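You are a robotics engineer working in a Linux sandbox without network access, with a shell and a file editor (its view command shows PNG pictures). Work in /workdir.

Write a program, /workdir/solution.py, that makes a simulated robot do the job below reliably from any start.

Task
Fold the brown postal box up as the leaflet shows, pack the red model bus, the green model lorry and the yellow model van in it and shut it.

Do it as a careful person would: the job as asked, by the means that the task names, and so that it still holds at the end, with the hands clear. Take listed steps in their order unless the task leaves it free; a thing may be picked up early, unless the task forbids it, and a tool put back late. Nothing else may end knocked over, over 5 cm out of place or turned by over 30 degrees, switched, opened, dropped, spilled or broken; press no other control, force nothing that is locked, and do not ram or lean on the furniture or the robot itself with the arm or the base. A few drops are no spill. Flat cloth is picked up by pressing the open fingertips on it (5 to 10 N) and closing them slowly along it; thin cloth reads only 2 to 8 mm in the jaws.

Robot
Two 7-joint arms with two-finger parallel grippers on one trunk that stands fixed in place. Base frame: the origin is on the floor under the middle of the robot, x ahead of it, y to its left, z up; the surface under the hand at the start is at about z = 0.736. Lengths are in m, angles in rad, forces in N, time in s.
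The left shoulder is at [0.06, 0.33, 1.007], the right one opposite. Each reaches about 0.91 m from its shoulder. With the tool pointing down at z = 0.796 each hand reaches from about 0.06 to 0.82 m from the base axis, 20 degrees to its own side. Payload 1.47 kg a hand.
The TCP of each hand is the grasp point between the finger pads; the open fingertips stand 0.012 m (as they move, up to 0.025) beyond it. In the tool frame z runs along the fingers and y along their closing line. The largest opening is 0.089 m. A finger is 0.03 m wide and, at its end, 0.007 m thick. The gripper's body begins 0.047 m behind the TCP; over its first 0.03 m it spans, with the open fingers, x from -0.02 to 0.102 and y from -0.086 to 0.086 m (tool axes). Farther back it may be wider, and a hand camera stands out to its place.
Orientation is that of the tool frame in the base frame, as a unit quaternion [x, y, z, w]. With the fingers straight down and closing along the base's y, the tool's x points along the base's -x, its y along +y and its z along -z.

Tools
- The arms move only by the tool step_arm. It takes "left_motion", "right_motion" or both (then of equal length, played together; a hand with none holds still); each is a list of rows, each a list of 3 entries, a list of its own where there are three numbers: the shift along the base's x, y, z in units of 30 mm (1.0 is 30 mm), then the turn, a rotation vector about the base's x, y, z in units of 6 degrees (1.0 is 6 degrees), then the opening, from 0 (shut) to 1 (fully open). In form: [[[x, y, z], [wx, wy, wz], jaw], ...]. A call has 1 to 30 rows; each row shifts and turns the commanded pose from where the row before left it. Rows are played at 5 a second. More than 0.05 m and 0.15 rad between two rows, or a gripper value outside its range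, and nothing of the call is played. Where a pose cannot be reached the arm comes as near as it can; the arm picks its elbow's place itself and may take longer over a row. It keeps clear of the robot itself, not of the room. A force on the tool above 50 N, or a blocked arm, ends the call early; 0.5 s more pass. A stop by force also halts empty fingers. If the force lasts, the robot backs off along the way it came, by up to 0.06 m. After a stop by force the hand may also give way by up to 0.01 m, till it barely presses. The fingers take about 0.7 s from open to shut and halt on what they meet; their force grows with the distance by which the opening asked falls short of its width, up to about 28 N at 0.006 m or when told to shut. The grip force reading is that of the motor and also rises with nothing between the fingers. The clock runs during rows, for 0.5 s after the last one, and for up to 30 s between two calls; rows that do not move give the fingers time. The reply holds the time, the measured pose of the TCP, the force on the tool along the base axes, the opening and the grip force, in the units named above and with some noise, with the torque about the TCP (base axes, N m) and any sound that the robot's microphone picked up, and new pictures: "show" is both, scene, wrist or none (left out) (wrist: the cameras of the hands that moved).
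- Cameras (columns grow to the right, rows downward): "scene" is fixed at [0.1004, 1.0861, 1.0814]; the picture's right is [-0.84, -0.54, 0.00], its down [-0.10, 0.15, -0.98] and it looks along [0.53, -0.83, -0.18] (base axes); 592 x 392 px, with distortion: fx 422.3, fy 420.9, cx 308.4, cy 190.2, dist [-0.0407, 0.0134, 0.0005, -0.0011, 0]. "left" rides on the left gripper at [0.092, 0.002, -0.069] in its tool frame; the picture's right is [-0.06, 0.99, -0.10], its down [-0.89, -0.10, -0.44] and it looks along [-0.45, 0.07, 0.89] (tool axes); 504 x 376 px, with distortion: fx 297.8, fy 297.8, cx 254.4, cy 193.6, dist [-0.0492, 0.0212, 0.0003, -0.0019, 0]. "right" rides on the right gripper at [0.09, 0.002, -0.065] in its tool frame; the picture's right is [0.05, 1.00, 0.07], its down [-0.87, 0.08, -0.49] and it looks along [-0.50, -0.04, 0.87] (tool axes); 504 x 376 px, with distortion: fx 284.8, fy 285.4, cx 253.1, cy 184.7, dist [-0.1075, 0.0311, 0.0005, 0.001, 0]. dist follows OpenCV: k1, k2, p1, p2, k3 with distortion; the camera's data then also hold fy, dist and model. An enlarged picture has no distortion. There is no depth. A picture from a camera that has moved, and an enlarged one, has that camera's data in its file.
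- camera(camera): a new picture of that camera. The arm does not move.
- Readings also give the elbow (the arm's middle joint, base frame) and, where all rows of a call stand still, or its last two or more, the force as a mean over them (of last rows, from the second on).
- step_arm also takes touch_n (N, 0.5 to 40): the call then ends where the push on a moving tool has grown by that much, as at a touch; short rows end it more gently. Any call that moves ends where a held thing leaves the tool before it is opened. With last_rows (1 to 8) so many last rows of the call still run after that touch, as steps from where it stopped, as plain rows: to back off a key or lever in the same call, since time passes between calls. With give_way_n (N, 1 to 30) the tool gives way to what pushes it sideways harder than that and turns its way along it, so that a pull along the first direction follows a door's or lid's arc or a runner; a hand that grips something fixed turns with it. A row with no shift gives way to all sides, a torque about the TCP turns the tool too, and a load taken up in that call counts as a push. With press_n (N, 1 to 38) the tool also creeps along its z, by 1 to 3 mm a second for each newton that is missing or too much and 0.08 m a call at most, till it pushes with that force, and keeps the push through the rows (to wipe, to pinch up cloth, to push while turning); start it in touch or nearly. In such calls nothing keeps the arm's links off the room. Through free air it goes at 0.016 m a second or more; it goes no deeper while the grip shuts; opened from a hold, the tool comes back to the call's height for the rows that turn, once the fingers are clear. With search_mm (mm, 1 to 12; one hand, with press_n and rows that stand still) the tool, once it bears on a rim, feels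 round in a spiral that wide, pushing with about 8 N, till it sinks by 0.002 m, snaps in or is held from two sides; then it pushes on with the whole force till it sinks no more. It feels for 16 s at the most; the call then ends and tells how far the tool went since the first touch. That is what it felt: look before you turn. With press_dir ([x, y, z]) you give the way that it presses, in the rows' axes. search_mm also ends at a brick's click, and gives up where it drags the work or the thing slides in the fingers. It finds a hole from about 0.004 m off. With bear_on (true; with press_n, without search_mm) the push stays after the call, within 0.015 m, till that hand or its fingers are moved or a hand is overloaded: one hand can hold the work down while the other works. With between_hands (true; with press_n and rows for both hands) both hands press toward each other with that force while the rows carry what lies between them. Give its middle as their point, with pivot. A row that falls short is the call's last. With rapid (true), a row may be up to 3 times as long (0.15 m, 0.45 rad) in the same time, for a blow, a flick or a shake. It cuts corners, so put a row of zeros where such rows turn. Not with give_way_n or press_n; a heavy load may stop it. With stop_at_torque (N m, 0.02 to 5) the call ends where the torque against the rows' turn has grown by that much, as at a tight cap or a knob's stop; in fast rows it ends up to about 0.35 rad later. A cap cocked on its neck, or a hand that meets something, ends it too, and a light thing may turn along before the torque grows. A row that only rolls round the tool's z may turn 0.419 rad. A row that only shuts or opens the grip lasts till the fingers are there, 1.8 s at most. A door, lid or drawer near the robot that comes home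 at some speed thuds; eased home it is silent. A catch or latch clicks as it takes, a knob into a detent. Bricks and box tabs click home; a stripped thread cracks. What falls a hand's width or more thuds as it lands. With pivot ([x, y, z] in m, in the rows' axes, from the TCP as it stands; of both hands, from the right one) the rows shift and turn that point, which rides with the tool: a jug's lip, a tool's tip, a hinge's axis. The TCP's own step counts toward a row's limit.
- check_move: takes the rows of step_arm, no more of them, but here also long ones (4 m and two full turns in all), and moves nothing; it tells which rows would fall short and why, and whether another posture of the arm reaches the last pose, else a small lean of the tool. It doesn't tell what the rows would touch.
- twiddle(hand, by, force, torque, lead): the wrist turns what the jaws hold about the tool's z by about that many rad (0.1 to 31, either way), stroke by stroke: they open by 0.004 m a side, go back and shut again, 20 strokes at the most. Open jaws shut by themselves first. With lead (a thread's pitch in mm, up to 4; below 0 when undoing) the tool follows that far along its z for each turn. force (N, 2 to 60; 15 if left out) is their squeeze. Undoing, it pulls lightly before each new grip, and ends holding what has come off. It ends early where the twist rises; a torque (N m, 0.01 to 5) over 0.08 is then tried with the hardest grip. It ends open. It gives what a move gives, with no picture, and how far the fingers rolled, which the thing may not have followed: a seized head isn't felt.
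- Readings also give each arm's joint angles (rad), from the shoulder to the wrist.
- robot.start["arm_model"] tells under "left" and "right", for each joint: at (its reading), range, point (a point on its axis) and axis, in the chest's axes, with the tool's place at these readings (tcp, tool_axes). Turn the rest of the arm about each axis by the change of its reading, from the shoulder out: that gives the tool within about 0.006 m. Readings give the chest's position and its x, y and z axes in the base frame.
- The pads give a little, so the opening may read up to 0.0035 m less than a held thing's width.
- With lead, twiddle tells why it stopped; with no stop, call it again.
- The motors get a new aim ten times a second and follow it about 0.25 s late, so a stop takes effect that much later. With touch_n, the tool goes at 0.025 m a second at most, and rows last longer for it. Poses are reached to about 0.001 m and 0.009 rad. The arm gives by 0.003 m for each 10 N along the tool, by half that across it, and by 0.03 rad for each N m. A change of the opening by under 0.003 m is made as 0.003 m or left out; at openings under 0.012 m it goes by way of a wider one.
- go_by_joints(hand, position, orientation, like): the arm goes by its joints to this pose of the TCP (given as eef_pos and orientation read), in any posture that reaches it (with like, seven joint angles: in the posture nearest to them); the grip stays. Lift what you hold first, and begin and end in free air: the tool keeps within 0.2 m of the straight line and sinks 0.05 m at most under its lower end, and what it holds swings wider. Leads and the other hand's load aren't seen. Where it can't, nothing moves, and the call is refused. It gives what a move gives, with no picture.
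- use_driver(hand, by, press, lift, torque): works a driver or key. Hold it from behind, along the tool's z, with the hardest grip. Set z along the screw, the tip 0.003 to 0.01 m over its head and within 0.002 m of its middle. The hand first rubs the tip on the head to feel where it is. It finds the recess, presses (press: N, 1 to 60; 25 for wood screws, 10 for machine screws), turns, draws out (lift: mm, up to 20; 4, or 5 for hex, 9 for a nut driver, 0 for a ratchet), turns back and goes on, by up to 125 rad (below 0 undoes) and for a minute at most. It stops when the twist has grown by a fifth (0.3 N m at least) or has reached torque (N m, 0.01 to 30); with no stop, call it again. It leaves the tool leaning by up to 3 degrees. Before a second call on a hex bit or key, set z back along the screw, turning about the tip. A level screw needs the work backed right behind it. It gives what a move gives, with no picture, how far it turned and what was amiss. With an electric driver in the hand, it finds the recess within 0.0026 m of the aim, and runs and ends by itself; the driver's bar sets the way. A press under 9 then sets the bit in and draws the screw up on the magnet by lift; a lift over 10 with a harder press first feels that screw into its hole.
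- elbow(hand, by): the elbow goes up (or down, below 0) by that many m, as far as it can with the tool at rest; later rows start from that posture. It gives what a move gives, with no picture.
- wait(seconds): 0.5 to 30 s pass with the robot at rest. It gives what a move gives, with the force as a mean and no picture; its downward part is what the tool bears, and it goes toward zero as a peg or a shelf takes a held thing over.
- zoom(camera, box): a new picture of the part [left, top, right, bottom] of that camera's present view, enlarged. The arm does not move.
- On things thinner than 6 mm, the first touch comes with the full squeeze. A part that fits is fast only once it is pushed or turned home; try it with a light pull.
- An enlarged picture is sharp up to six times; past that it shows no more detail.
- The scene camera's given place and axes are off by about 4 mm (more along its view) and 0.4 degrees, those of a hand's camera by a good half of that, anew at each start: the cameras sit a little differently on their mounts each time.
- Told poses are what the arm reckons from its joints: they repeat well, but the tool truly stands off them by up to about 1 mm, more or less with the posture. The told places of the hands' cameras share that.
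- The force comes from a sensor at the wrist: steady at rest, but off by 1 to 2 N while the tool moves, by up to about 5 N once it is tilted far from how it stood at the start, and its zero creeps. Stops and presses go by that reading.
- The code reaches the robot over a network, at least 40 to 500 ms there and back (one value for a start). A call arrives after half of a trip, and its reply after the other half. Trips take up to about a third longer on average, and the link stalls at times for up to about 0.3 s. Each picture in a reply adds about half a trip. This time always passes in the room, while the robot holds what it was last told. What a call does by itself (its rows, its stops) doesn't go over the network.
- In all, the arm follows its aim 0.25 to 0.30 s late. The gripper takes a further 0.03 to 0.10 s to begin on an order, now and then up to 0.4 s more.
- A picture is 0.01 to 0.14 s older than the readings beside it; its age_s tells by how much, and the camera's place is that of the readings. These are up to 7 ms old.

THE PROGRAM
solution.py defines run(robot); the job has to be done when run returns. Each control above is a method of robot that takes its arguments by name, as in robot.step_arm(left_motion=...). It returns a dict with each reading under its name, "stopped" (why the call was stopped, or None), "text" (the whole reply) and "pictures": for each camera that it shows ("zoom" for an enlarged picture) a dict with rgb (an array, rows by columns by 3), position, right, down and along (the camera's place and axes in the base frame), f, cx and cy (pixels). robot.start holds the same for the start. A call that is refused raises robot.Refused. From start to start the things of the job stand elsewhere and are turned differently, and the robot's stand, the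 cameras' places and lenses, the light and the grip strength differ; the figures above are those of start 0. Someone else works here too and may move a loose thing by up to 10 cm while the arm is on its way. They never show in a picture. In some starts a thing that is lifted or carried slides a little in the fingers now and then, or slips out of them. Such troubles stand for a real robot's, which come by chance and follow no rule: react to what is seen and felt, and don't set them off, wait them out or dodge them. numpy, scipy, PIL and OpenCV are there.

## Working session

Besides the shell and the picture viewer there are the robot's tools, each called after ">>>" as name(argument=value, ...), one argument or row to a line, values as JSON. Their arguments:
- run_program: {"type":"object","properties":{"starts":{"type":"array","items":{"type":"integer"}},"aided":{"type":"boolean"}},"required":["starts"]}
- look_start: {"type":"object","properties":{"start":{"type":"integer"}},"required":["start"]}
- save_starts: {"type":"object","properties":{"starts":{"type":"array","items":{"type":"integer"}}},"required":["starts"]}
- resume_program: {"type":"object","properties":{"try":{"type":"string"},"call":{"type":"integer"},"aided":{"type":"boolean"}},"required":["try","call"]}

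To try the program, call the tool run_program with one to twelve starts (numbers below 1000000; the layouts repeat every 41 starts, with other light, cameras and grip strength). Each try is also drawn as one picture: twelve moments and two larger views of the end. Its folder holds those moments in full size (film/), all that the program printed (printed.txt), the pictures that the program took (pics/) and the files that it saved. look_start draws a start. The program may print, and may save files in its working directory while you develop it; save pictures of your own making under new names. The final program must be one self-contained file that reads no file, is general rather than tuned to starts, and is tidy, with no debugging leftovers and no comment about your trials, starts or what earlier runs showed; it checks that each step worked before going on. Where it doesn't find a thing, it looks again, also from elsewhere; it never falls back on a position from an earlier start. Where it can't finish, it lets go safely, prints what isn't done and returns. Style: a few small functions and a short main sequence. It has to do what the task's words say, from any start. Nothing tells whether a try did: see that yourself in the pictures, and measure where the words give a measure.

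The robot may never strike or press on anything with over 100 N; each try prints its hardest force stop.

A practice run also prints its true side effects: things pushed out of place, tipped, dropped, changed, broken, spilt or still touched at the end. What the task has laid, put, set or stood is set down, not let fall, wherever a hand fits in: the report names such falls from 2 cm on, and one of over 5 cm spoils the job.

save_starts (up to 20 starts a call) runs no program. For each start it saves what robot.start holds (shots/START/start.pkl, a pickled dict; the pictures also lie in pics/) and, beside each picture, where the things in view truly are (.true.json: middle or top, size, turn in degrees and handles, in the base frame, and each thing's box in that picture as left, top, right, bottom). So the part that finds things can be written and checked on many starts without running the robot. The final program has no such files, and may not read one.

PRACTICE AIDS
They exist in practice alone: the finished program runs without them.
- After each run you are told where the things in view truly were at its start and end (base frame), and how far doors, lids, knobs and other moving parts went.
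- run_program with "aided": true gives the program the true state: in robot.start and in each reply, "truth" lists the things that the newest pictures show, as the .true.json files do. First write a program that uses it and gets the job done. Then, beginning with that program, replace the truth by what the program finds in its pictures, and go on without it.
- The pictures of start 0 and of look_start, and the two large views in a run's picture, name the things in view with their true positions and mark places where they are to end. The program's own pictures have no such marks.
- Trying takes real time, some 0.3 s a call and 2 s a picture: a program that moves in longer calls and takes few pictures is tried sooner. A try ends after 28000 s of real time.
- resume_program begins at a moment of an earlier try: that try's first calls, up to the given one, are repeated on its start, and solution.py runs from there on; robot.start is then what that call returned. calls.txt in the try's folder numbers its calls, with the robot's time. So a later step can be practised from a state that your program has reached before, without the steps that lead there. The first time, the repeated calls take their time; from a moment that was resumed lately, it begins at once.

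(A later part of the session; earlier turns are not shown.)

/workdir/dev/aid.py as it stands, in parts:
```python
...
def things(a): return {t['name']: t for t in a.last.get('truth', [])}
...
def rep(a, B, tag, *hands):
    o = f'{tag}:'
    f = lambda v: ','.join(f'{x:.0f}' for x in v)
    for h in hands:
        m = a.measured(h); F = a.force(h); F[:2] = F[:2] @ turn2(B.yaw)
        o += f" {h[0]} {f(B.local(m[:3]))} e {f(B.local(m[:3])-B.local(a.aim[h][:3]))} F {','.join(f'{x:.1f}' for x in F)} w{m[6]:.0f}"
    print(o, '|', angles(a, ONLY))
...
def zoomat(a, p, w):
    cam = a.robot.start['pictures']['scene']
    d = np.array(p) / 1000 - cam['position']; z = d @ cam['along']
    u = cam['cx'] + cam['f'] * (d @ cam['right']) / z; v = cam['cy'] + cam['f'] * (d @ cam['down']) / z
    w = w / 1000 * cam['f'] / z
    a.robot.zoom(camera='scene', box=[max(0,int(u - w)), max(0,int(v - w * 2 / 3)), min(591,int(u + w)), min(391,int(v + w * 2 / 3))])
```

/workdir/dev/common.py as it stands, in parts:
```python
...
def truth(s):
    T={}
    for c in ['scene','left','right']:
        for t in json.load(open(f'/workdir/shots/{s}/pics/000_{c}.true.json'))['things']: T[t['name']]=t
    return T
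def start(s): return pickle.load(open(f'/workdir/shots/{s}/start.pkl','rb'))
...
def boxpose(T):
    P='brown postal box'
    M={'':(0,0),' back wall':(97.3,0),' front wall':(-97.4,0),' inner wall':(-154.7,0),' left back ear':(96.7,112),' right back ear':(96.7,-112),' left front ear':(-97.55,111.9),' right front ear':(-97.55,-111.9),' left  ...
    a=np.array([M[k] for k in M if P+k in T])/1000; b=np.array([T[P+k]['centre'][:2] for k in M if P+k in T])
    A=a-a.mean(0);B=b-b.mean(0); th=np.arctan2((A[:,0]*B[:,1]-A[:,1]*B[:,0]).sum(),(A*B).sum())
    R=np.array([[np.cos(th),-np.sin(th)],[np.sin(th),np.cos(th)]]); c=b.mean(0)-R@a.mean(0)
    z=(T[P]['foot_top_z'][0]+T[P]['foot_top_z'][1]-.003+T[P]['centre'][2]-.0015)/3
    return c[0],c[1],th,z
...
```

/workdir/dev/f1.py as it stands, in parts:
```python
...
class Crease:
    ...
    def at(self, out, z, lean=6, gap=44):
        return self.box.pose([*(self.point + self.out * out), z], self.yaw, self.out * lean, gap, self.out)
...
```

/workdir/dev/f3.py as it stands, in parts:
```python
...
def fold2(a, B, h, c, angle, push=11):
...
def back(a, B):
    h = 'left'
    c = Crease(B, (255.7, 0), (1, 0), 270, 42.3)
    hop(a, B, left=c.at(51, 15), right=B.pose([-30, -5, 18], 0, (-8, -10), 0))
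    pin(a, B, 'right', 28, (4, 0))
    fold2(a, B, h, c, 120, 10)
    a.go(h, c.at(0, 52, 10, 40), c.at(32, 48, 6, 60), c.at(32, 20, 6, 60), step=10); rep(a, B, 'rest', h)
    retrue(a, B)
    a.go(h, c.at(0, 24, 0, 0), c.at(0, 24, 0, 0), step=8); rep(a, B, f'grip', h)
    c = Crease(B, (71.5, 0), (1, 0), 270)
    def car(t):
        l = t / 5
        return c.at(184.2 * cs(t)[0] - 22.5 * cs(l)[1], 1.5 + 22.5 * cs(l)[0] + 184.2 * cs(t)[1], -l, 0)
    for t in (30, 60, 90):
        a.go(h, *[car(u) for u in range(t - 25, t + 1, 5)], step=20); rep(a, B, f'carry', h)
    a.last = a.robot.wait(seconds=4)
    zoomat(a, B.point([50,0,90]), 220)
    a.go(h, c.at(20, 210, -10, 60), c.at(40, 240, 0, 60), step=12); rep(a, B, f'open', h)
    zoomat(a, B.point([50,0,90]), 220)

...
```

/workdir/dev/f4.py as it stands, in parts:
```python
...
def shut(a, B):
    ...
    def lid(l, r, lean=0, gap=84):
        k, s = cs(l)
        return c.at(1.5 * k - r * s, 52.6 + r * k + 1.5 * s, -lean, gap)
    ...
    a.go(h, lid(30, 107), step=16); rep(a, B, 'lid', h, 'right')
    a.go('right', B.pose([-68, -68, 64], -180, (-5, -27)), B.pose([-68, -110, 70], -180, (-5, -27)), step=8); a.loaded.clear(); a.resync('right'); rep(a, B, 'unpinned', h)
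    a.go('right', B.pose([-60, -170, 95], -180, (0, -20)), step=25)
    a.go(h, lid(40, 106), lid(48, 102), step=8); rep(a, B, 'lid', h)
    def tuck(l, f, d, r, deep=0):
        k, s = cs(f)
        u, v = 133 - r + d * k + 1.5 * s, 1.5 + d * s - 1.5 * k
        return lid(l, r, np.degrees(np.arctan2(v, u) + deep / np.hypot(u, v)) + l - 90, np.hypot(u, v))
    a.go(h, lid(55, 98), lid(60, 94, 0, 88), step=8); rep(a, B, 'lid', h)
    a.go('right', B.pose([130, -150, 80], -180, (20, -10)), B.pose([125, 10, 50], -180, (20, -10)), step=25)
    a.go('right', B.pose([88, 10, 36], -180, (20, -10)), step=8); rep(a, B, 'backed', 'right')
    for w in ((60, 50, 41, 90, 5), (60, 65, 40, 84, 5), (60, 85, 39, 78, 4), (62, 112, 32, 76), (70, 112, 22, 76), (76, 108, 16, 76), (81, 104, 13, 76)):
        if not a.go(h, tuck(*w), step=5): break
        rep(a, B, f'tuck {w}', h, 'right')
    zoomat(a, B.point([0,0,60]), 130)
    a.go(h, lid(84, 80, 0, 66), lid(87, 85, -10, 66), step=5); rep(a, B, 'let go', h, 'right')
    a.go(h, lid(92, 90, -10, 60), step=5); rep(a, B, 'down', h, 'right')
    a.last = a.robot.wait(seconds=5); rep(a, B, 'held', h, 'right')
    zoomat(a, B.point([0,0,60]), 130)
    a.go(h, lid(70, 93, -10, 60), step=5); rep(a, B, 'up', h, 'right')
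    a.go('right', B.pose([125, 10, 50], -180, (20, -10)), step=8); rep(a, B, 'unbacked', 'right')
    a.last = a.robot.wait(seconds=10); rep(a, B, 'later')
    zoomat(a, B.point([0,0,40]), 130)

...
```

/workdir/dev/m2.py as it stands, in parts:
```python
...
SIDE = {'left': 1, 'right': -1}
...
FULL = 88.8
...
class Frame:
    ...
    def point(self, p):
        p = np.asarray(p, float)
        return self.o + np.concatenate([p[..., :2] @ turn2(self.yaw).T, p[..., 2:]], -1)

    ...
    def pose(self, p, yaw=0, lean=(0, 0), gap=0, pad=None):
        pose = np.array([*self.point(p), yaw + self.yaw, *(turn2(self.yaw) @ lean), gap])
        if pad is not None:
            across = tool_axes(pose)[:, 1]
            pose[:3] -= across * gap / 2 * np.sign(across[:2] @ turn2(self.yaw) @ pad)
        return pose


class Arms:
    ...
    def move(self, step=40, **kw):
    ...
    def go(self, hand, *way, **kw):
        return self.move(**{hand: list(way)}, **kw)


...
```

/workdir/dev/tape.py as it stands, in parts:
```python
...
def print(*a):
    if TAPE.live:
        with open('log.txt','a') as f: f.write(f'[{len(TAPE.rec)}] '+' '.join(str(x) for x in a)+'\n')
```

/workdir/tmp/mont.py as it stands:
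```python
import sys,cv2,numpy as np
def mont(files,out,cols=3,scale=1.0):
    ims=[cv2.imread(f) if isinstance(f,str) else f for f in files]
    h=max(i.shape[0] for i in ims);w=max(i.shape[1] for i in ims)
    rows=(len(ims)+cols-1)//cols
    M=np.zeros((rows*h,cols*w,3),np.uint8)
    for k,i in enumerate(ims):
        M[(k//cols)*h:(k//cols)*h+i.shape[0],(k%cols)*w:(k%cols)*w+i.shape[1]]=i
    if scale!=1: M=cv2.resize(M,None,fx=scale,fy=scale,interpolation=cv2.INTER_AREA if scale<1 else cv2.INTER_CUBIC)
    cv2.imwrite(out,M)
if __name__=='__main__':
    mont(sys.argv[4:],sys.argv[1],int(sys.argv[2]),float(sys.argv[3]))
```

View /workdir/tmp/a.png

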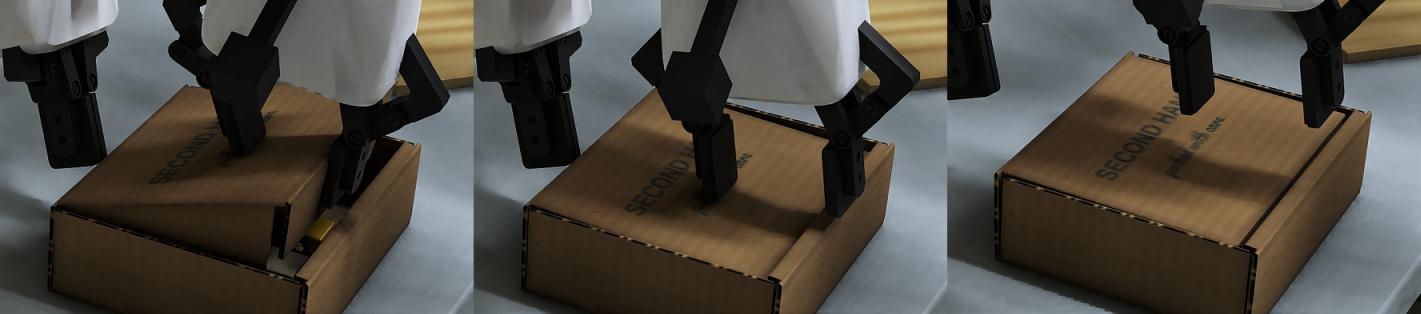

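```bash
cd /workdir && cp dev/f4.py dev/f4_edge.py && python3 - <<'E'
s=open('dev/f4.py').read()
i=s.index("    a.go(h, lid(55, 98), lid(60, 94, 0, 88)"); j=s.index("    a.go(h, lid(92, 90, -10, 60)")
new='''    B.o = B.point([-5, 0, 0])
    a.go(h, lid(55, 90, -12), lid(58, 84, -24, 80), step=8); rep(a, B, 'lid', h)
    a.go('right', B.pose([130, -150, 80], -180, (20, -10)), B.pose([125, 10, 50], -180, (20, -10)), step=25)
    a.go('right', B.pose([86.5, 10, 38], -180, (20, -10)), step=8); rep(a, B, 'backed', 'right')
    for w in ((58, 45, 28, 84), (58, 65, 28, 84), (58, 85, 28, 84), (60, 108, 28, 84), (68, 108, 28, 84), (76, 107, 27, 84), (80, 100, 20, 84)):
        if not a.go(h, tuck(*w), step=5): break
        rep(a, B, f'tuck {w}', h, 'right')
    zoomat(a, B.point([0,0,60]), 130)
    a.go(h, lid(84, 84, 0, 60), lid(87, 85, -10, 60), step=5); rep(a, B, 'let go', h, 'right')
'''
s=s[:i]+new+s[j:]
open('dev/f4.py','w').write(s)
s=open('dev/f3.py').read()
s=s.replace("fold2(a, B, h, c, 120, 10)","fold2(a, B, h, c, 128, 10); a.last = a.robot.wait(seconds=4)").replace("l = t / 5\n        return c.at(184.2","l = t / 3\n        return c.at(184.2")
open('dev/f3.py','w').write(s)
E
./mk "m2 aid f1 f2 f3 f4" 033 98
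```

```text
033_start4
```

>>> resume_program(
  try="033_start4",
  call=98,
  aided=true,
)

```text
start 4: the program ran to its end; ended at 425 s after 60 calls; force stops 0; side effects: none; picture: runs/036_start4/film.png
truly, at the start (base frame, m): brown postal box middle [0.47, 0.114, 0.745], turned -87.0 degrees; red model bus middle [0.377, -0.203, 0.763], turned 48.0 degrees; brown postal box inside top [0.471, 0.114, 0.747], turned -87.0 degrees; green model lorry middle [0.431, -0.237, 0.764], turned -119.0 degrees; yellow model van middle [0.509, -0.253, 0.763], turned -168.0 degrees; model board middle [0.449, -0.241, 0.748], turned 50.0 degrees; brown postal box front wall middle [0.373, 0.109, 0.745], turned to -0.0 degrees (shut 90.0, open 0.0); brown postal box wall top middle [0.344, 0.108, 0.745], turned to -0.0 degrees (shut 90.0, open 0.0); brown postal box inner wall middle [0.315, 0.107, 0.745], turned to -0.0 degrees (shut 90.0, open 0.0); brown postal box right front ear middle [0.377, -0.002, 0.745], turned to -0.0 degrees (shut 90.0, open 0.0); brown postal box right side middle [0.475, 0.002, 0.745], turned to -0.0 degrees (shut 90.0, open 0.0); brown postal box left front ear middle [0.367, 0.221, 0.745], turned to -0.0 degrees (shut 90.0, open 0.0); brown postal box left side middle [0.465, 0.226, 0.745], turned to -0.0 degrees (shut 90.0, open 0.0); brown postal box right back ear middle [0.571, 0.006, 0.745], turned to 0.0 degrees (shut 90.0, open 0.0); brown postal box back wall middle [0.567, 0.118, 0.745], turned to -0.0 degrees (shut 90.0, open 0.0); brown postal box left back ear middle [0.561, 0.23, 0.745], turned to 0.0 degrees (shut 90.0, open 0.0)
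truly, at the end (base frame, m): brown postal box middle [0.408, 0.118, 0.745], turned -87.0 degrees; yellow model van middle [0.396, 0.086, 0.758], turned -177.0 degrees; brown postal box wall top middle [0.34, 0.115, 0.797], turned to 85.3 degrees (shut 90.0, open 0.0); brown postal box lid middle [0.415, 0.118, 0.795], turned to 93.4 degrees (shut 90.0, open 0.0); brown postal box back wall middle [0.481, 0.122, 0.771], turned to 87.6 degrees (shut 90.0, open 0.0); brown postal box lid flap middle [0.348, 0.115, 0.773], turned to 86.4 degrees (shut 90.0, open 0.0); brown postal box inner wall middle [0.344, 0.115, 0.772], turned to 93.8 degrees (shut 90.0, open 0.0); brown postal box front wall middle [0.336, 0.115, 0.771], turned to 89.5 degrees (shut 90.0, open 0.0); brown postal box left back ear middle [0.474, 0.179, 0.771], turned to 89.4 degrees (shut 90.0, open 0.0); brown postal box left front ear middle [0.337, 0.172, 0.771], turned to 89.6 degrees (shut 90.0, open 0.0); brown postal box right back ear middle [0.479, 0.063, 0.771], turned to 89.4 degrees (shut 90.0, open 0.0); brown postal box left lid wing middle [0.409, 0.198, 0.776], turned to 97.7 degrees (shut 90.0, open 0.0); brown postal box left side middle [0.404, 0.205, 0.771], turned to 89.6 degrees (shut 90.0, open 0.0); brown postal box right lid wing middle [0.416, 0.039, 0.776], turned to 98.1 degrees (shut 90.0, open 0.0); brown postal box right side middle [0.412, 0.032, 0.771], turned to 89.6 degrees (shut 90.0, open 0.0); model board middle [0.45, -0.241, 0.748], turned 50.0 degrees
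truly, parts that move: brown postal box front wall turns from 90 (shut) to 0 (open) degrees: -0 at the start, -0 to 90.5 on the way, 89.5 at the end; brown postal box wall top turns from 90 (shut) to 0 (open) degrees: -0 at the start, -0 to 85.6 on the way, 85.3 at the end; brown postal box inner wall turns from 90 (shut) to 0 (open) degrees: -0 at the start, -0 to 93.8 on the way, 93.8 at the end; brown postal box right front ear turns from 90 (shut) to 0 (open) degrees: -0 at the start, -0 to -0 on the way, -0 at the end; brown postal box right side turns from 90 (shut) to 0 (open) degrees: -0 at the start, -0 to 89.6 on the way, 89.6 at the end; brown postal box left front ear turns from 90 (shut) to 0 (open) degrees: -0 at the start, -0 to 90.1 on the way, 89.6 at the end; brown postal box left side turns from 90 (shut) to 0 (open) degrees: -0 at the start, -0 to 89.6 on the way, 89.6 at the end; brown postal box right back ear turns from 90 (shut) to 0 (open) degrees: 0 at the start, 0 to 93.3 on the way, 89.4 at the end
```

```bash
cd /workdir && ./lg 3 3 0.8 | grep -v -e above -e grip: -e " down: r"
```

```text
runs/036_start4
[98] pin: r -30,-5,5 e 0,8,11 F -2.3,0.4,26.8 w0 | RW=99 box 416 117 2.4
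[99] edge: l 274,2,4 e 7,2,3 F 12.8,-0.6,-0.2 w47 | FL=1 LW=98 RW=99 box 416 117 2.5
[99] off -0.9 give 8.1
[100] 45: l 262,2,33 e 4,2,2 F 6.0,0.9,0.8 w46 | FL=44 LW=98 RW=99 box 416 117 2.5
[101] over: l 226,1,39 e 1,1,2 F 1.1,-0.2,3.1 w21 | FL=111 LW=98 RW=99 box 416 117 2.5
[103] rest: l 258,0,23 e -0,0,-0 F 0.1,-0.2,-0.5 w60 | FL=61 LW=98 RW=99 box 416 117 2.5
[105] carry: l 227,-0,115 e -0,-0,-0 F -0.5,-2.2,-1.9 w3 | BW=21 LID=12 FL=67 LW=98 RW=99 box 416 117 2.5
[106] carry: l 156,0,182 e 0,0,-0 F -0.1,-0.1,-1.7 w3 | BW=52 LID=11 FL=48 LW=98 RW=99 box 416 117 2.7
[107] carry: l 60,0,205 e 0,0,0 F 0.5,1.0,0.9 w3 | BW=83 LID=10 FL=28 LW=98 RW=99 box 416 117 2.7
[110] open: l 82,1,239 e 0,1,-1 F 0.5,-0.1,-0.5 w60 | BW=34 LID=-1 FL=55 box 416 117 2.7
[131] pin: r -68,-62,55 e 0,0,-1 F -3.5,-5.9,16.5 w0 | BW=34 LW=98 RW=99 box 416 119 2.5
[132] behind: l 199,10,95 e 0,-0,-0 F 0.4,-0.5,0.2 w84 | BW=34 LID=-1 FL=55 LW=98 RW=99 box 416 119 2.4
[133] up: l 137,10,139 e 0,0,-1 F 1.2,-0.4,0.2 w84 | BW=54 LID=2 FL=57 LW=98 RW=99 box 416 119 2.4
[134] up: l 31,10,160 e 0,-0,0 F 1.0,0.2,-0.3 w84 | BW=85 LID=7 FL=57 LW=98 RW=99 box 416 119 2.4
[135] lid: l -13,10,152 e 1,-0,0 F 2.4,0.5,0.1 w84 r -67,-62,55 e 1,1,-1 F -1.4,-4.1,15.0 w0 | LID=22 FL=57 LW=98 RW=99 box 416 119 2.3
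[136] lid: l -22,10,146 e 0,-0,0 F 2.3,-0.2,-0.1 w84 r -67,-62,55 e 1,1,-1 F -1.6,-4.2,15.3 w0 | LID=29 FL=57 LW=98 RW=99 box 416 119 2.3
[137] unpinned: l -22,10,146 e 1,0,0 F 1.5,0.0,0.6 w84 | LID=27 FL=57 LW=98 RW=99 box 413 119 3.0
[139] lid: l -45,10,123 e 1,0,1 F 1.9,0.1,0.2 w84 | BW=90 LID=44 FL=57 LW=98 RW=99 box 410 118 2.5
[140] lid: l -34,10,116 e 1,0,1 F 0.8,-0.3,1.1 w80 | BW=90 LID=56 FL=57 LW=98 RW=99 box 410 118 2.7
[142] backed: r 87,10,38 e 0,-0,0 F 2.4,-0.2,0.3 w0 | BW=90 LID=56 FL=57 LW=98 RW=99 box 409 118 2.8
[143] tuck (58, 45, 28, 84): l -33,10,109 e 1,0,1 F 1.3,-0.8,0.8 w73 r 87,9,38 e 0,-1,0 F 1.3,-0.2,-0.2 w0 | BW=90 LID=55 FL=57 LW=98 RW=98 box 407 118 2.4
[144] tuck (58, 65, 28, 84): l -32,10,104 e 0,0,1 F 0.4,-0.4,0.3 w68 r 87,9,38 e 0,-1,0 F 1.4,-0.3,-0.1 w0 | BW=90 LID=57 FL=71 LW=98 RW=98 box 407 118 2.8
[145] tuck (58, 85, 28, 84): l -29,10,101 e 0,-0,1 F 0.2,0.1,0.6 w61 r 87,9,38 e 0,-1,0 F 1.7,-0.4,-0.1 w0 | BW=85 LID=64 FL=80 LW=98 RW=98 box 408 118 2.4
[146] tuck (60, 108, 28, 84): l -26,10,95 e -0,0,1 F -1.9,0.1,1.5 w51 r 87,9,38 e 1,-1,0 F 4.0,-0.5,-0.2 w0 | BW=84 LID=67 FL=103 LW=98 RW=98 box 408 118 2.4
[147] tuck (68, 108, 28, 84): l -30,10,81 e 0,0,1 F -1.8,-1.2,1.0 w51 r 87,9,38 e 1,-1,0 F 3.6,-0.9,-0.2 w0 | BW=85 LID=73 FL=105 LW=98 RW=98 box 408 118 2.4
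[148] tuck (76, 107, 27, 84): l -34,10,66 e -0,0,0 F -1.8,-1.0,0.8 w51 r 87,9,38 e 0,-1,0 F 3.1,-0.3,-0.1 w0 | BW=86 LID=80 FL=104 LW=98 box 409 118 2.7
[149] tuck (80, 100, 20, 84): l -35,10,63 e 1,0,1 F -2.7,-0.3,2.1 w51 r 87,9,38 e 1,-1,0 F 3.3,-0.1,-0.1 w0 | BW=87 LID=82 FL=99 LW=98 box 409 118 2.8
[151] let go: l -42,10,65 e 1,0,1 F 0.7,-0.2,0.6 w60 r 87,10,38 e 0,-0,0 F 1.4,-0.4,0.1 w0 | BW=88 LID=90 FL=90 LW=98 box 408 118 2.6
[152] down: l -46,10,57 e 2,0,1 F 1.8,-0.1,1.8 w60 r 87,10,38 e 0,-0,0 F 1.4,-0.2,0.0 w0 | BW=90 LID=92 FL=89 LW=98 box 408 118 2.6
[153] held: l -46,10,57 e 2,0,1 F 1.3,-0.5,1.3 w60 r 87,10,38 e 0,-0,0 F 1.6,-0.4,-0.1 w0 | BW=90 LID=92 FL=88 LW=98 box 408 118 2.8
[155] up: l -44,10,91 e 1,0,0 F 0.5,-0.0,-0.3 w60 r 87,10,38 e 0,-0,0 F 1.7,-0.3,-0.2 w0 | BW=88 LID=93 FL=86 LW=98 box 408 118 2.8
[156] unbacked: r 126,10,51 e 1,0,1 F 1.2,0.0,-0.4 w0 | BW=88 LID=93 FL=86 LW=98 box 408 118 2.8
[157] later: | BW=88 LID=93 FL=86 LW=98 box 408 118 2.8
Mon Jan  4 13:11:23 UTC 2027
```

View /workdir/tmp/a.png

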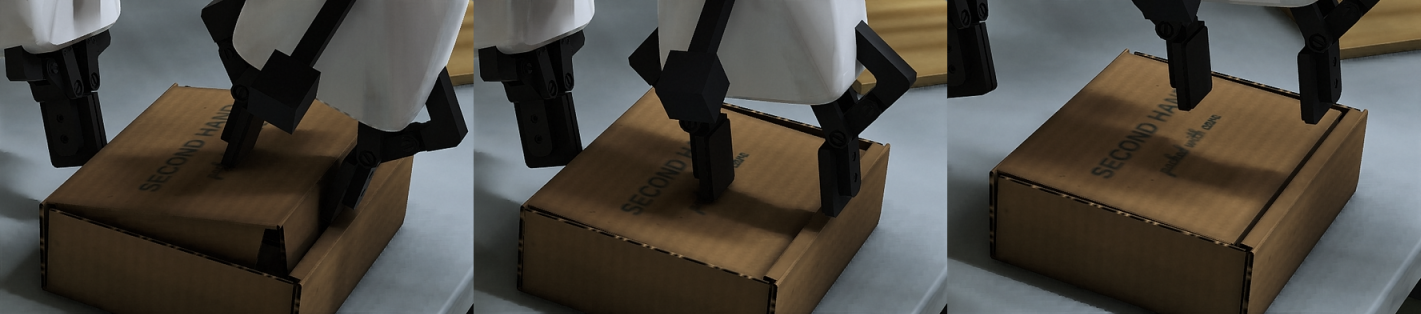

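```bash
cd /workdir && cat dev/common.py tmp/tops.py; python3 - <<'E'
import sys; sys.path.insert(0,'dev')
from common import *
for s in range(40):
    b=boxpose(s); print(s, np.round(b,3), end=' | ' if s%3<2 else '\n')
E
```

```text
import json,pickle,numpy as np,cv2
def truth(s):
    T={}
    for c in ['scene','left','right']:
        for t in json.load(open(f'/workdir/shots/{s}/pics/000_{c}.true.json'))['things']: T[t['name']]=t
    return T
def start(s): return pickle.load(open(f'/workdir/shots/{s}/start.pkl','rb'))
def loadpic(f):
    d=json.load(open(f[:-4]+'.json')); d={k:np.array(v) if isinstance(v,list) else v for k,v in d.items()}
    d['rgb']=cv2.imread(f)[:,:,::-1].copy(); return d
def project(pic,P):
    d=np.asarray(P)-pic['position']; z=d@pic['along']; x=d@pic['right']/z; y=d@pic['down']/z
    k1,k2,p1,p2,k3=pic.get('dist',np.zeros(5)); r2=x*x+y*y; g=1+k1*r2+k2*r2*r2
    u=x*g+2*p1*x*y+p2*(r2+2*x*x); v=y*g+p1*(r2+2*y*y)+2*p2*x*y
    o=np.stack([pic['cx']+pic['f']*u,pic['cy']+pic.get('fy',pic['f'])*v],-1); o[(z<0.01)|(r2>2.5)]=-1e4
    return o
def ray(pic,uv):
    K=np.array([[pic['f'],0,pic['cx']],[0,pic.get('fy',pic['f']),pic['cy']],[0,0,1]])
    n=cv2.undistortPoints(np.array(uv,float).reshape(-1,1,2),K,np.array(pic.get('dist',np.zeros(5)),float)).reshape(-1,2)
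    return n[:,:1]*pic['right']+n[:,1:]*pic['down']+pic['along']
def boxpose(T):
    P='brown postal box'
    M={'':(0,0),' back wall':(97.3,0),' front wall':(-97.4,0),' inner wall':(-154.7,0),' left back ear':(96.7,112),' right back ear':(96.7,-112),' left front ear':(-97.55,111.9),' right front ear':(-97.55,-111.9),' left side':(0,112.2),' right side':(0,-112.2),' lid':(189.1,0),' wall top':(-126.1,0)}
    a=np.array([M[k] for k in M if P+k in T])/1000; b=np.array([T[P+k]['centre'][:2] for k in M if P+k in T])
    A=a-a.mean(0);B=b-b.mean(0); th=np.arctan2((A[:,0]*B[:,1]-A[:,1]*B[:,0]).sum(),(A*B).sum())
    R=np.array([[np.cos(th),-np.sin(th)],[np.sin(th),np.cos(th)]]); c=b.mean(0)-R@a.mean(0)
    z=(T[P]['foot_top_z'][0]+T[P]['foot_top_z'][1]-.003+T[P]['centre'][2]-.0015)/3
    return c[0],c[1],th,z
def ortho(pic,o,ex,ey,w,h):
    i,j=np.meshgrid(np.arange(w),np.arange(h)); P=o+i[...,None]*ex+j[...,None]*ey
    uv=project(pic,P).astype(np.float32); return cv2.remap(pic['rgb'],uv[...,0],uv[...,1],cv2.INTER_CUBIC)
import sys; sys.path.insert(0,'dev')
from common import *
tiles=[]
for s in map(int,sys.argv[1:]):
    T=truth(s); x,y,th,z=boxpose(T); S=start(s)
    r=.004; W,H=380,230
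    o=np.array([1.05,0.85,z]); ex=np.array([0,-r,0]); ey=np.array([-r,0,0])
    img=np.zeros((H,W,3),np.uint8)
    for c in ('scene','right','left'):
        p={k:np.array(v) if isinstance(v,list) else v for k,v in S['pictures'][c].items()}
        a=ortho(p,o,ex,ey,W,H); m=a.sum(2)>0; img[m]=a[m]
    img=cv2.convertScaleAbs(img,alpha=1.4)
    for gx in (.2,.4,.6,.8,1.):
        for gy in np.arange(-.6,.81,.2): cv2.circle(img,(int((.85-gy)/r),int((1.05-gx)/r)),2 if abs(gy)<.01 else 1,(255,0,255),-1)
    cv2.putText(img,str(s),(5,20),0,.7,(255,255,0),2); tiles.append(img)
cv2.imwrite('tmp/a.png',np.vstack([np.hstack(tiles[i:i+4]) for i in range(0,len(tiles),4)])[:,:,::-1])Traceback (most recent call last):
  File "<stdin>", line 4, in <module>
  File "/workdir/dev/common.py", line 24, in boxpose
    a=np.array([M[k] for k in M if P+k in T])/1000; b=np.array([T[P+k]['centre'][:2] for k in M if P+k in T])
                                   ^^^^^^^^
TypeError: argument of type 'int' is not iterable
```

```bash
cd /workdir && python3 tmp/tops.py $(seq 0 19) && cp tmp/a.png tmp/b.png && python3 tmp/tops.py $(seq 20 39)
```

```text
(no output)
```

View /workdir/tmp/b.png

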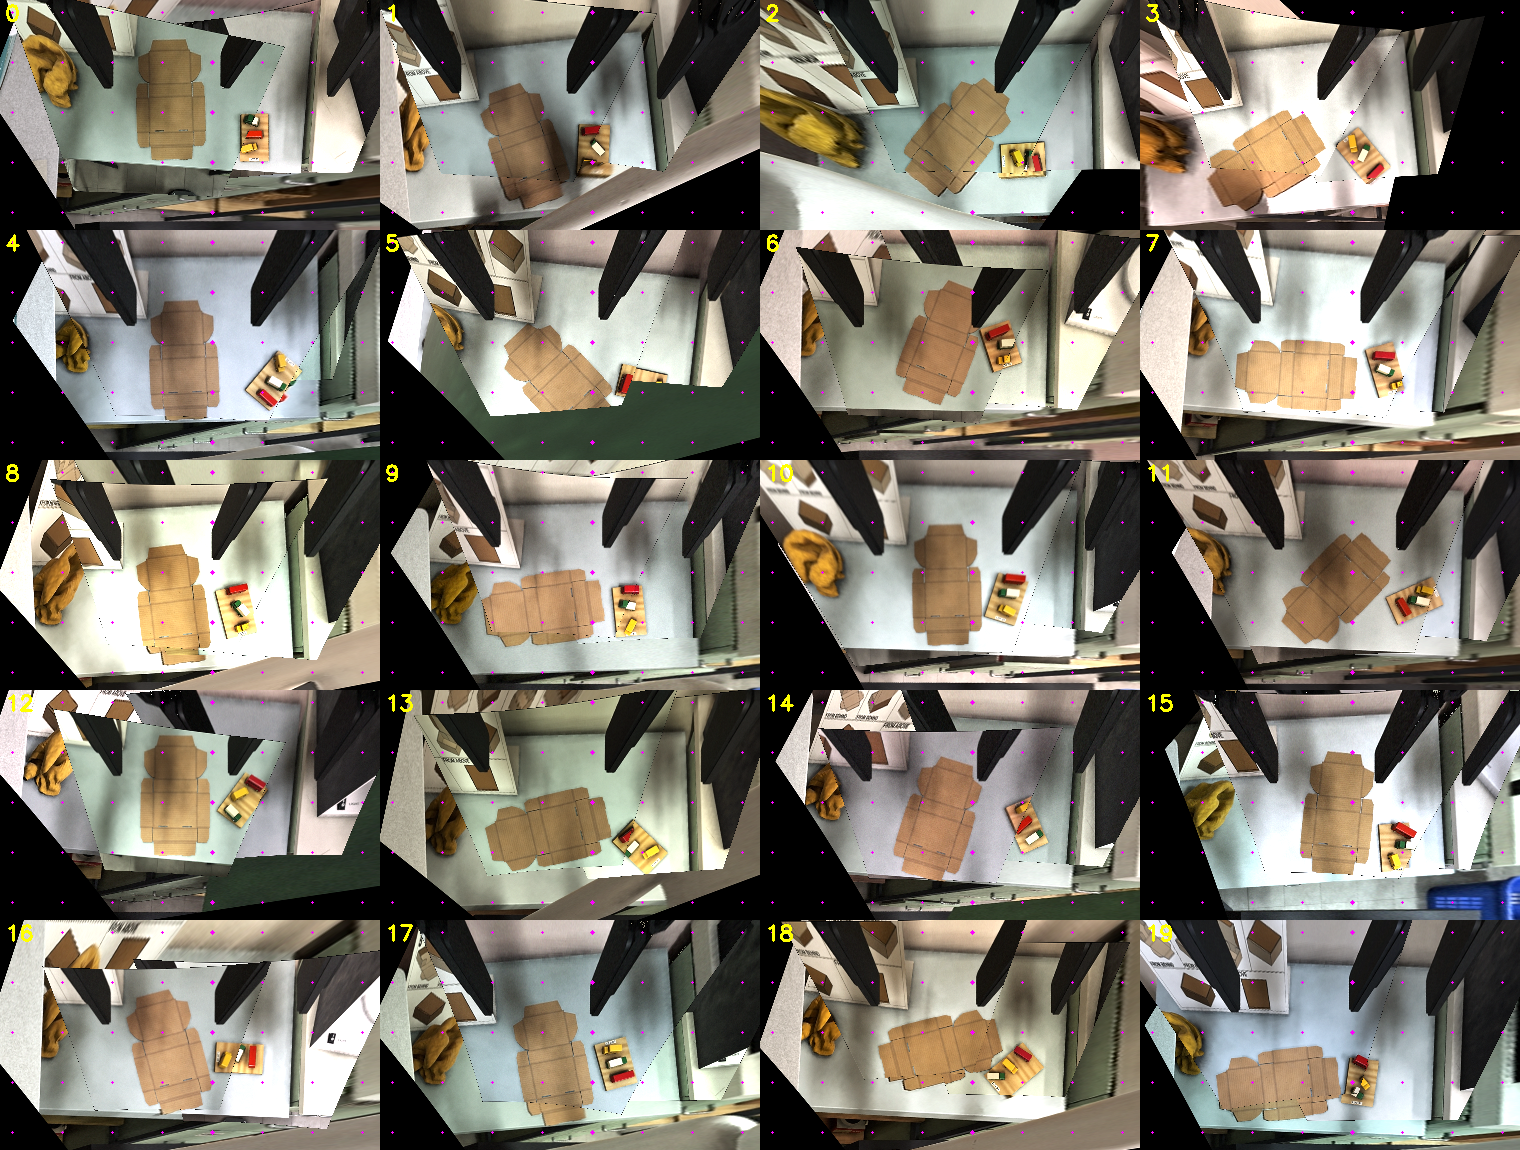

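View /workdir/tmp/a.png

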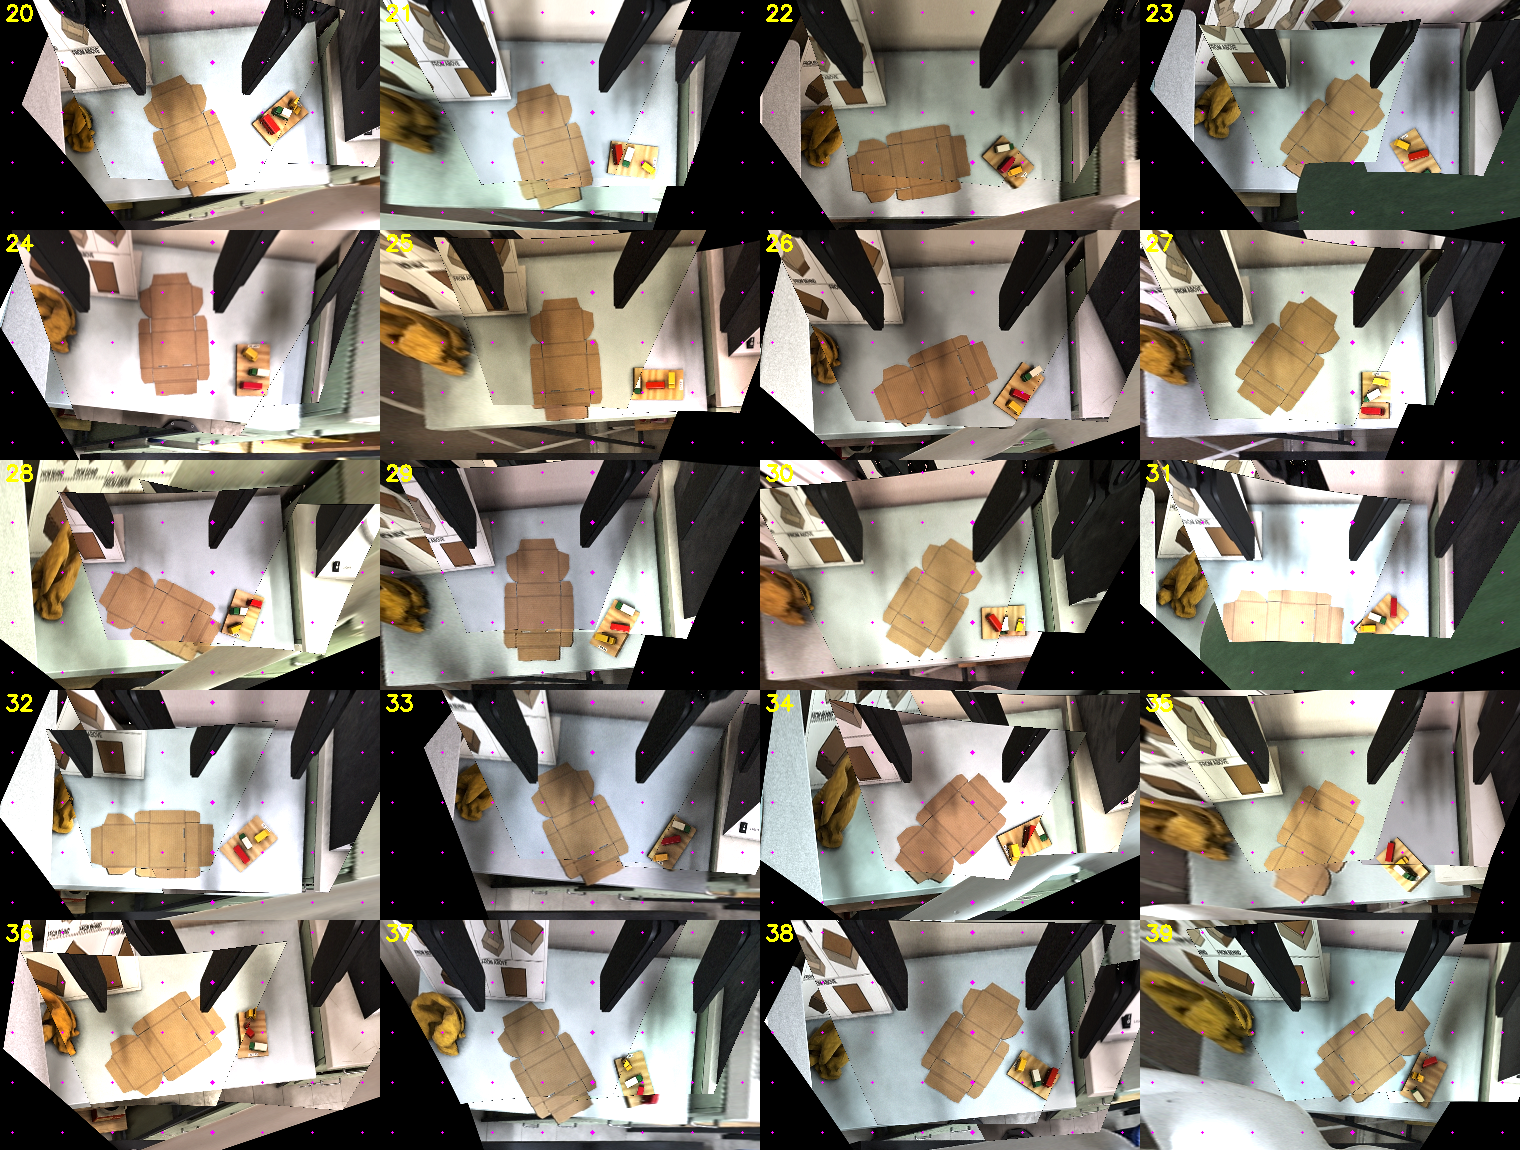

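```bash
cd /workdir && python3 - <<'E'
import sys; sys.path.insert(0,'dev')
from common import *
from collections import Counter
C=Counter()
for s in range(40):
    for k in truth(s): C[k]+=1
print({k:v for k,v in C.items() if 'postal' not in k})
T=truth(37)
for k,t in T.items():
    if 'postal' not in k: print(t)
S=start(37); print(S.keys()); print({k:(v.shape if hasattr(v,'shape') else v) for k,v in S['pictures']['left'].items()})
for s in range(0,40,4):
    S=start(s); print(s,S['left_eef_pos'],S['right_eef_pos'], [round(S['pictures'][c]['f']) for c in ('left','right')])
E
python3 tmp/mont.py tmp/a.png 3 0.9 shots/37/pics/000_scene.png shots/39/pics/000_scene.png shots/19/pics/000_scene.png shots/4/pics/000_scene.png shots/12/pics/000_scene.png shots/33/pics/000_scene.png
```

```text
{'red model bus': 40, 'green model lorry': 39, 'yellow model van': 40, 'model board': 34, 'props drawer': 1, 'light tent light switch': 13}
{'name': 'red model bus', 'centre': [0.346, -0.185, 0.768], 'size': [0.067, 0.023, 0.023], 'yaw': 166.0, 'tilt': 0, 'foot_top_z': [0.757, 0.78], 'box': [236, -12, 271, 35]}
{'name': 'green model lorry', 'centre': [0.4, -0.165, 0.769], 'size': [0.067, 0.025, 0.024], 'yaw': -62.0, 'tilt': 0, 'foot_top_z': [0.757, 0.78], 'box': [240, 29, 306, 77]}
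{'name': 'yellow model van', 'centre': [0.468, -0.131, 0.768], 'size': [0.055, 0.024, 0.023], 'yaw': -141.0, 'tilt': 0, 'foot_top_z': [0.757, 0.78], 'box': [274, 90, 314, 139]}
{'name': 'model board', 'centre': [0.412, -0.166, 0.752], 'size': [0.118, 0.198, 0.01], 'yaw': 106.0, 'tilt': 0, 'foot_top_z': [0.747, 0.757], 'box': [194, -11, 330, 149]}
dict_keys(['stopped', 'text', 'clock', 'left_eef_pos', 'left_orientation', 'left_ft_force', 'left_moment', 'left_width', 'left_gripper_force', 'left_joint angles', 'left_elbow', 'right_eef_pos', 'right_orientation', 'right_ft_force', 'right_moment', 'right_width', 'right_gripper_force', 'right_joint angles', 'right_elbow', 'chest position', 'chest axes', 'pictures', 'arm_model'])
{'position': (3,), 'right': (3,), 'down': (3,), 'along': (3,), 'f': 315.2, 'cx': 255.8, 'cy': 187.4, 'fy': 316.0, 'dist': (5,), 'model': 'radial', 'age_s': 0.029, 'rgb': (376, 504, 3)}
0 [0.4193, 0.1959, 1.0624] [0.4701, -0.2748, 0.9727] [298, 285]
4 [0.382, 0.0842, 1.0721] [0.5388, -0.2813, 0.9771] [288, 306]
8 [0.4239, 0.1864, 1.0064] [0.3739, -0.1167, 1.0698] [287, 283]
12 [0.4356, 0.1567, 1.0393] [0.486, -0.2209, 0.9933] [326, 289]
16 [0.4072, 0.2197, 1.0445] [0.3706, -0.1256, 1.0837] [335, 324]
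20 [0.4562, 0.0822, 1.0169] [0.4964, -0.3777, 0.9944] [263, 289]
24 [0.4111, 0.2127, 1.0763] [0.4281, -0.1758, 1.0078] [260, 304]
28 [0.4606, 0.199, 1.0099] [0.414, -0.2072, 1.0373] [303, 335]
32 [0.4548, 0.28, 1.0099] [0.3777, -0.1041, 1.0865] [319, 267]
36 [0.4568, 0.2429, 0.9864] [0.4246, -0.1844, 1.0757] [283, 276]
```

View /workdir/tmp/a.png

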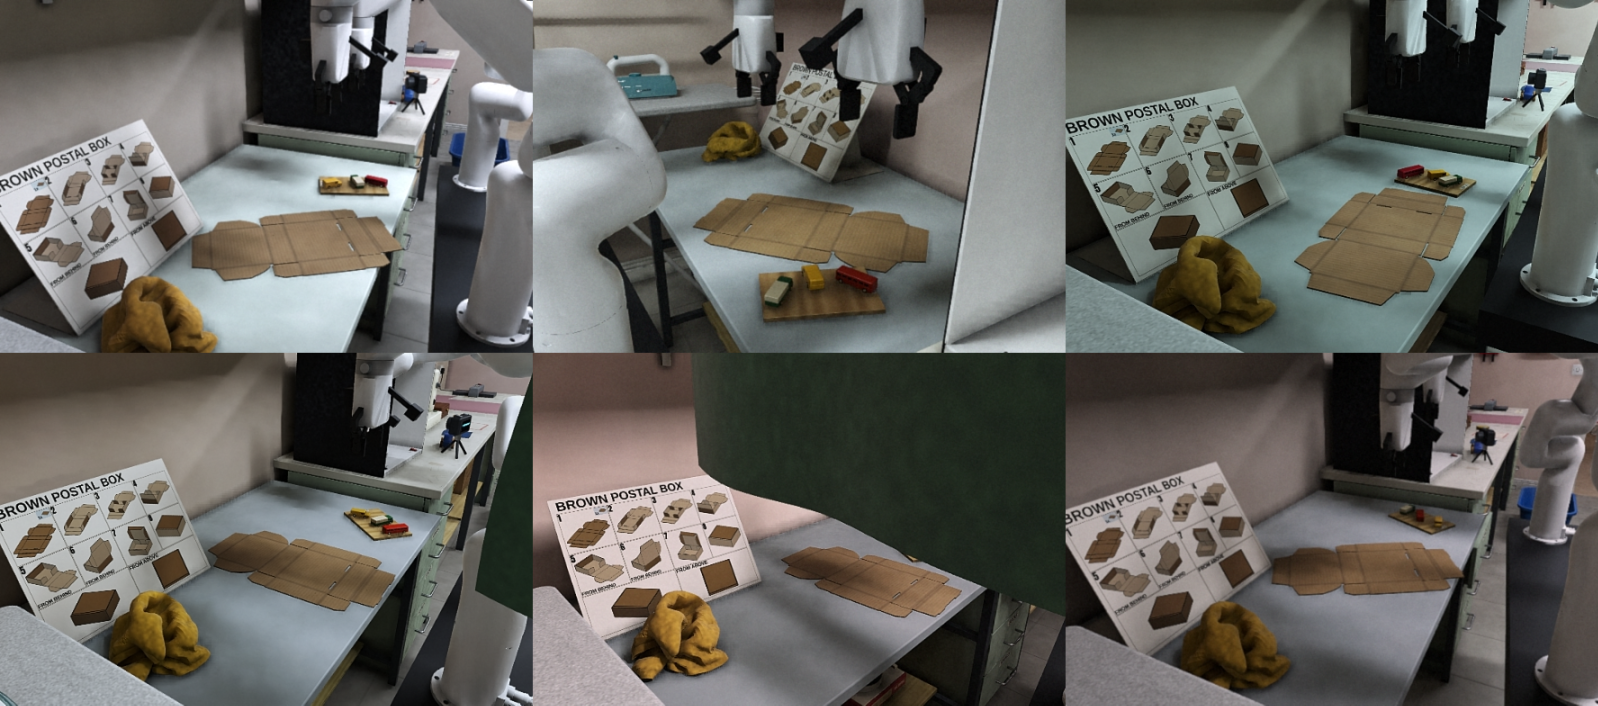

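```bash
cd /workdir && cat > dev/s1.py <<'E'

def run(robot):
    a = Arms(robot)
    seen = {t['name']: t for t in robot.start['truth']}
    for yaw in (0, 90, 180, 270):
        ok = a.move(**{h: [np.array([480, 20 + 200 * s, 1015, yaw * s, 0, 0, FULL])] for h, s in SIDE.items()}, show='wrist')
        seen.update(things(a))
    c = np.mean([seen[n]['centre'] for n in ('red model bus', 'green model lorry', 'yellow model van')], 0) * 1000
    F = Frame(c[0], c[1], c[2], 0)
    a.move(left=[np.array([400, 350, 1015, 270, 0, 0, FULL])], right=[F.pose([0, 50, 150], -270, (0, 20), FULL)] * 3, show='wrist')
    print(a.last['pictures']['right']['position'], c)
E
./mk "m2 aid s1"
```

```text
(no output)
```

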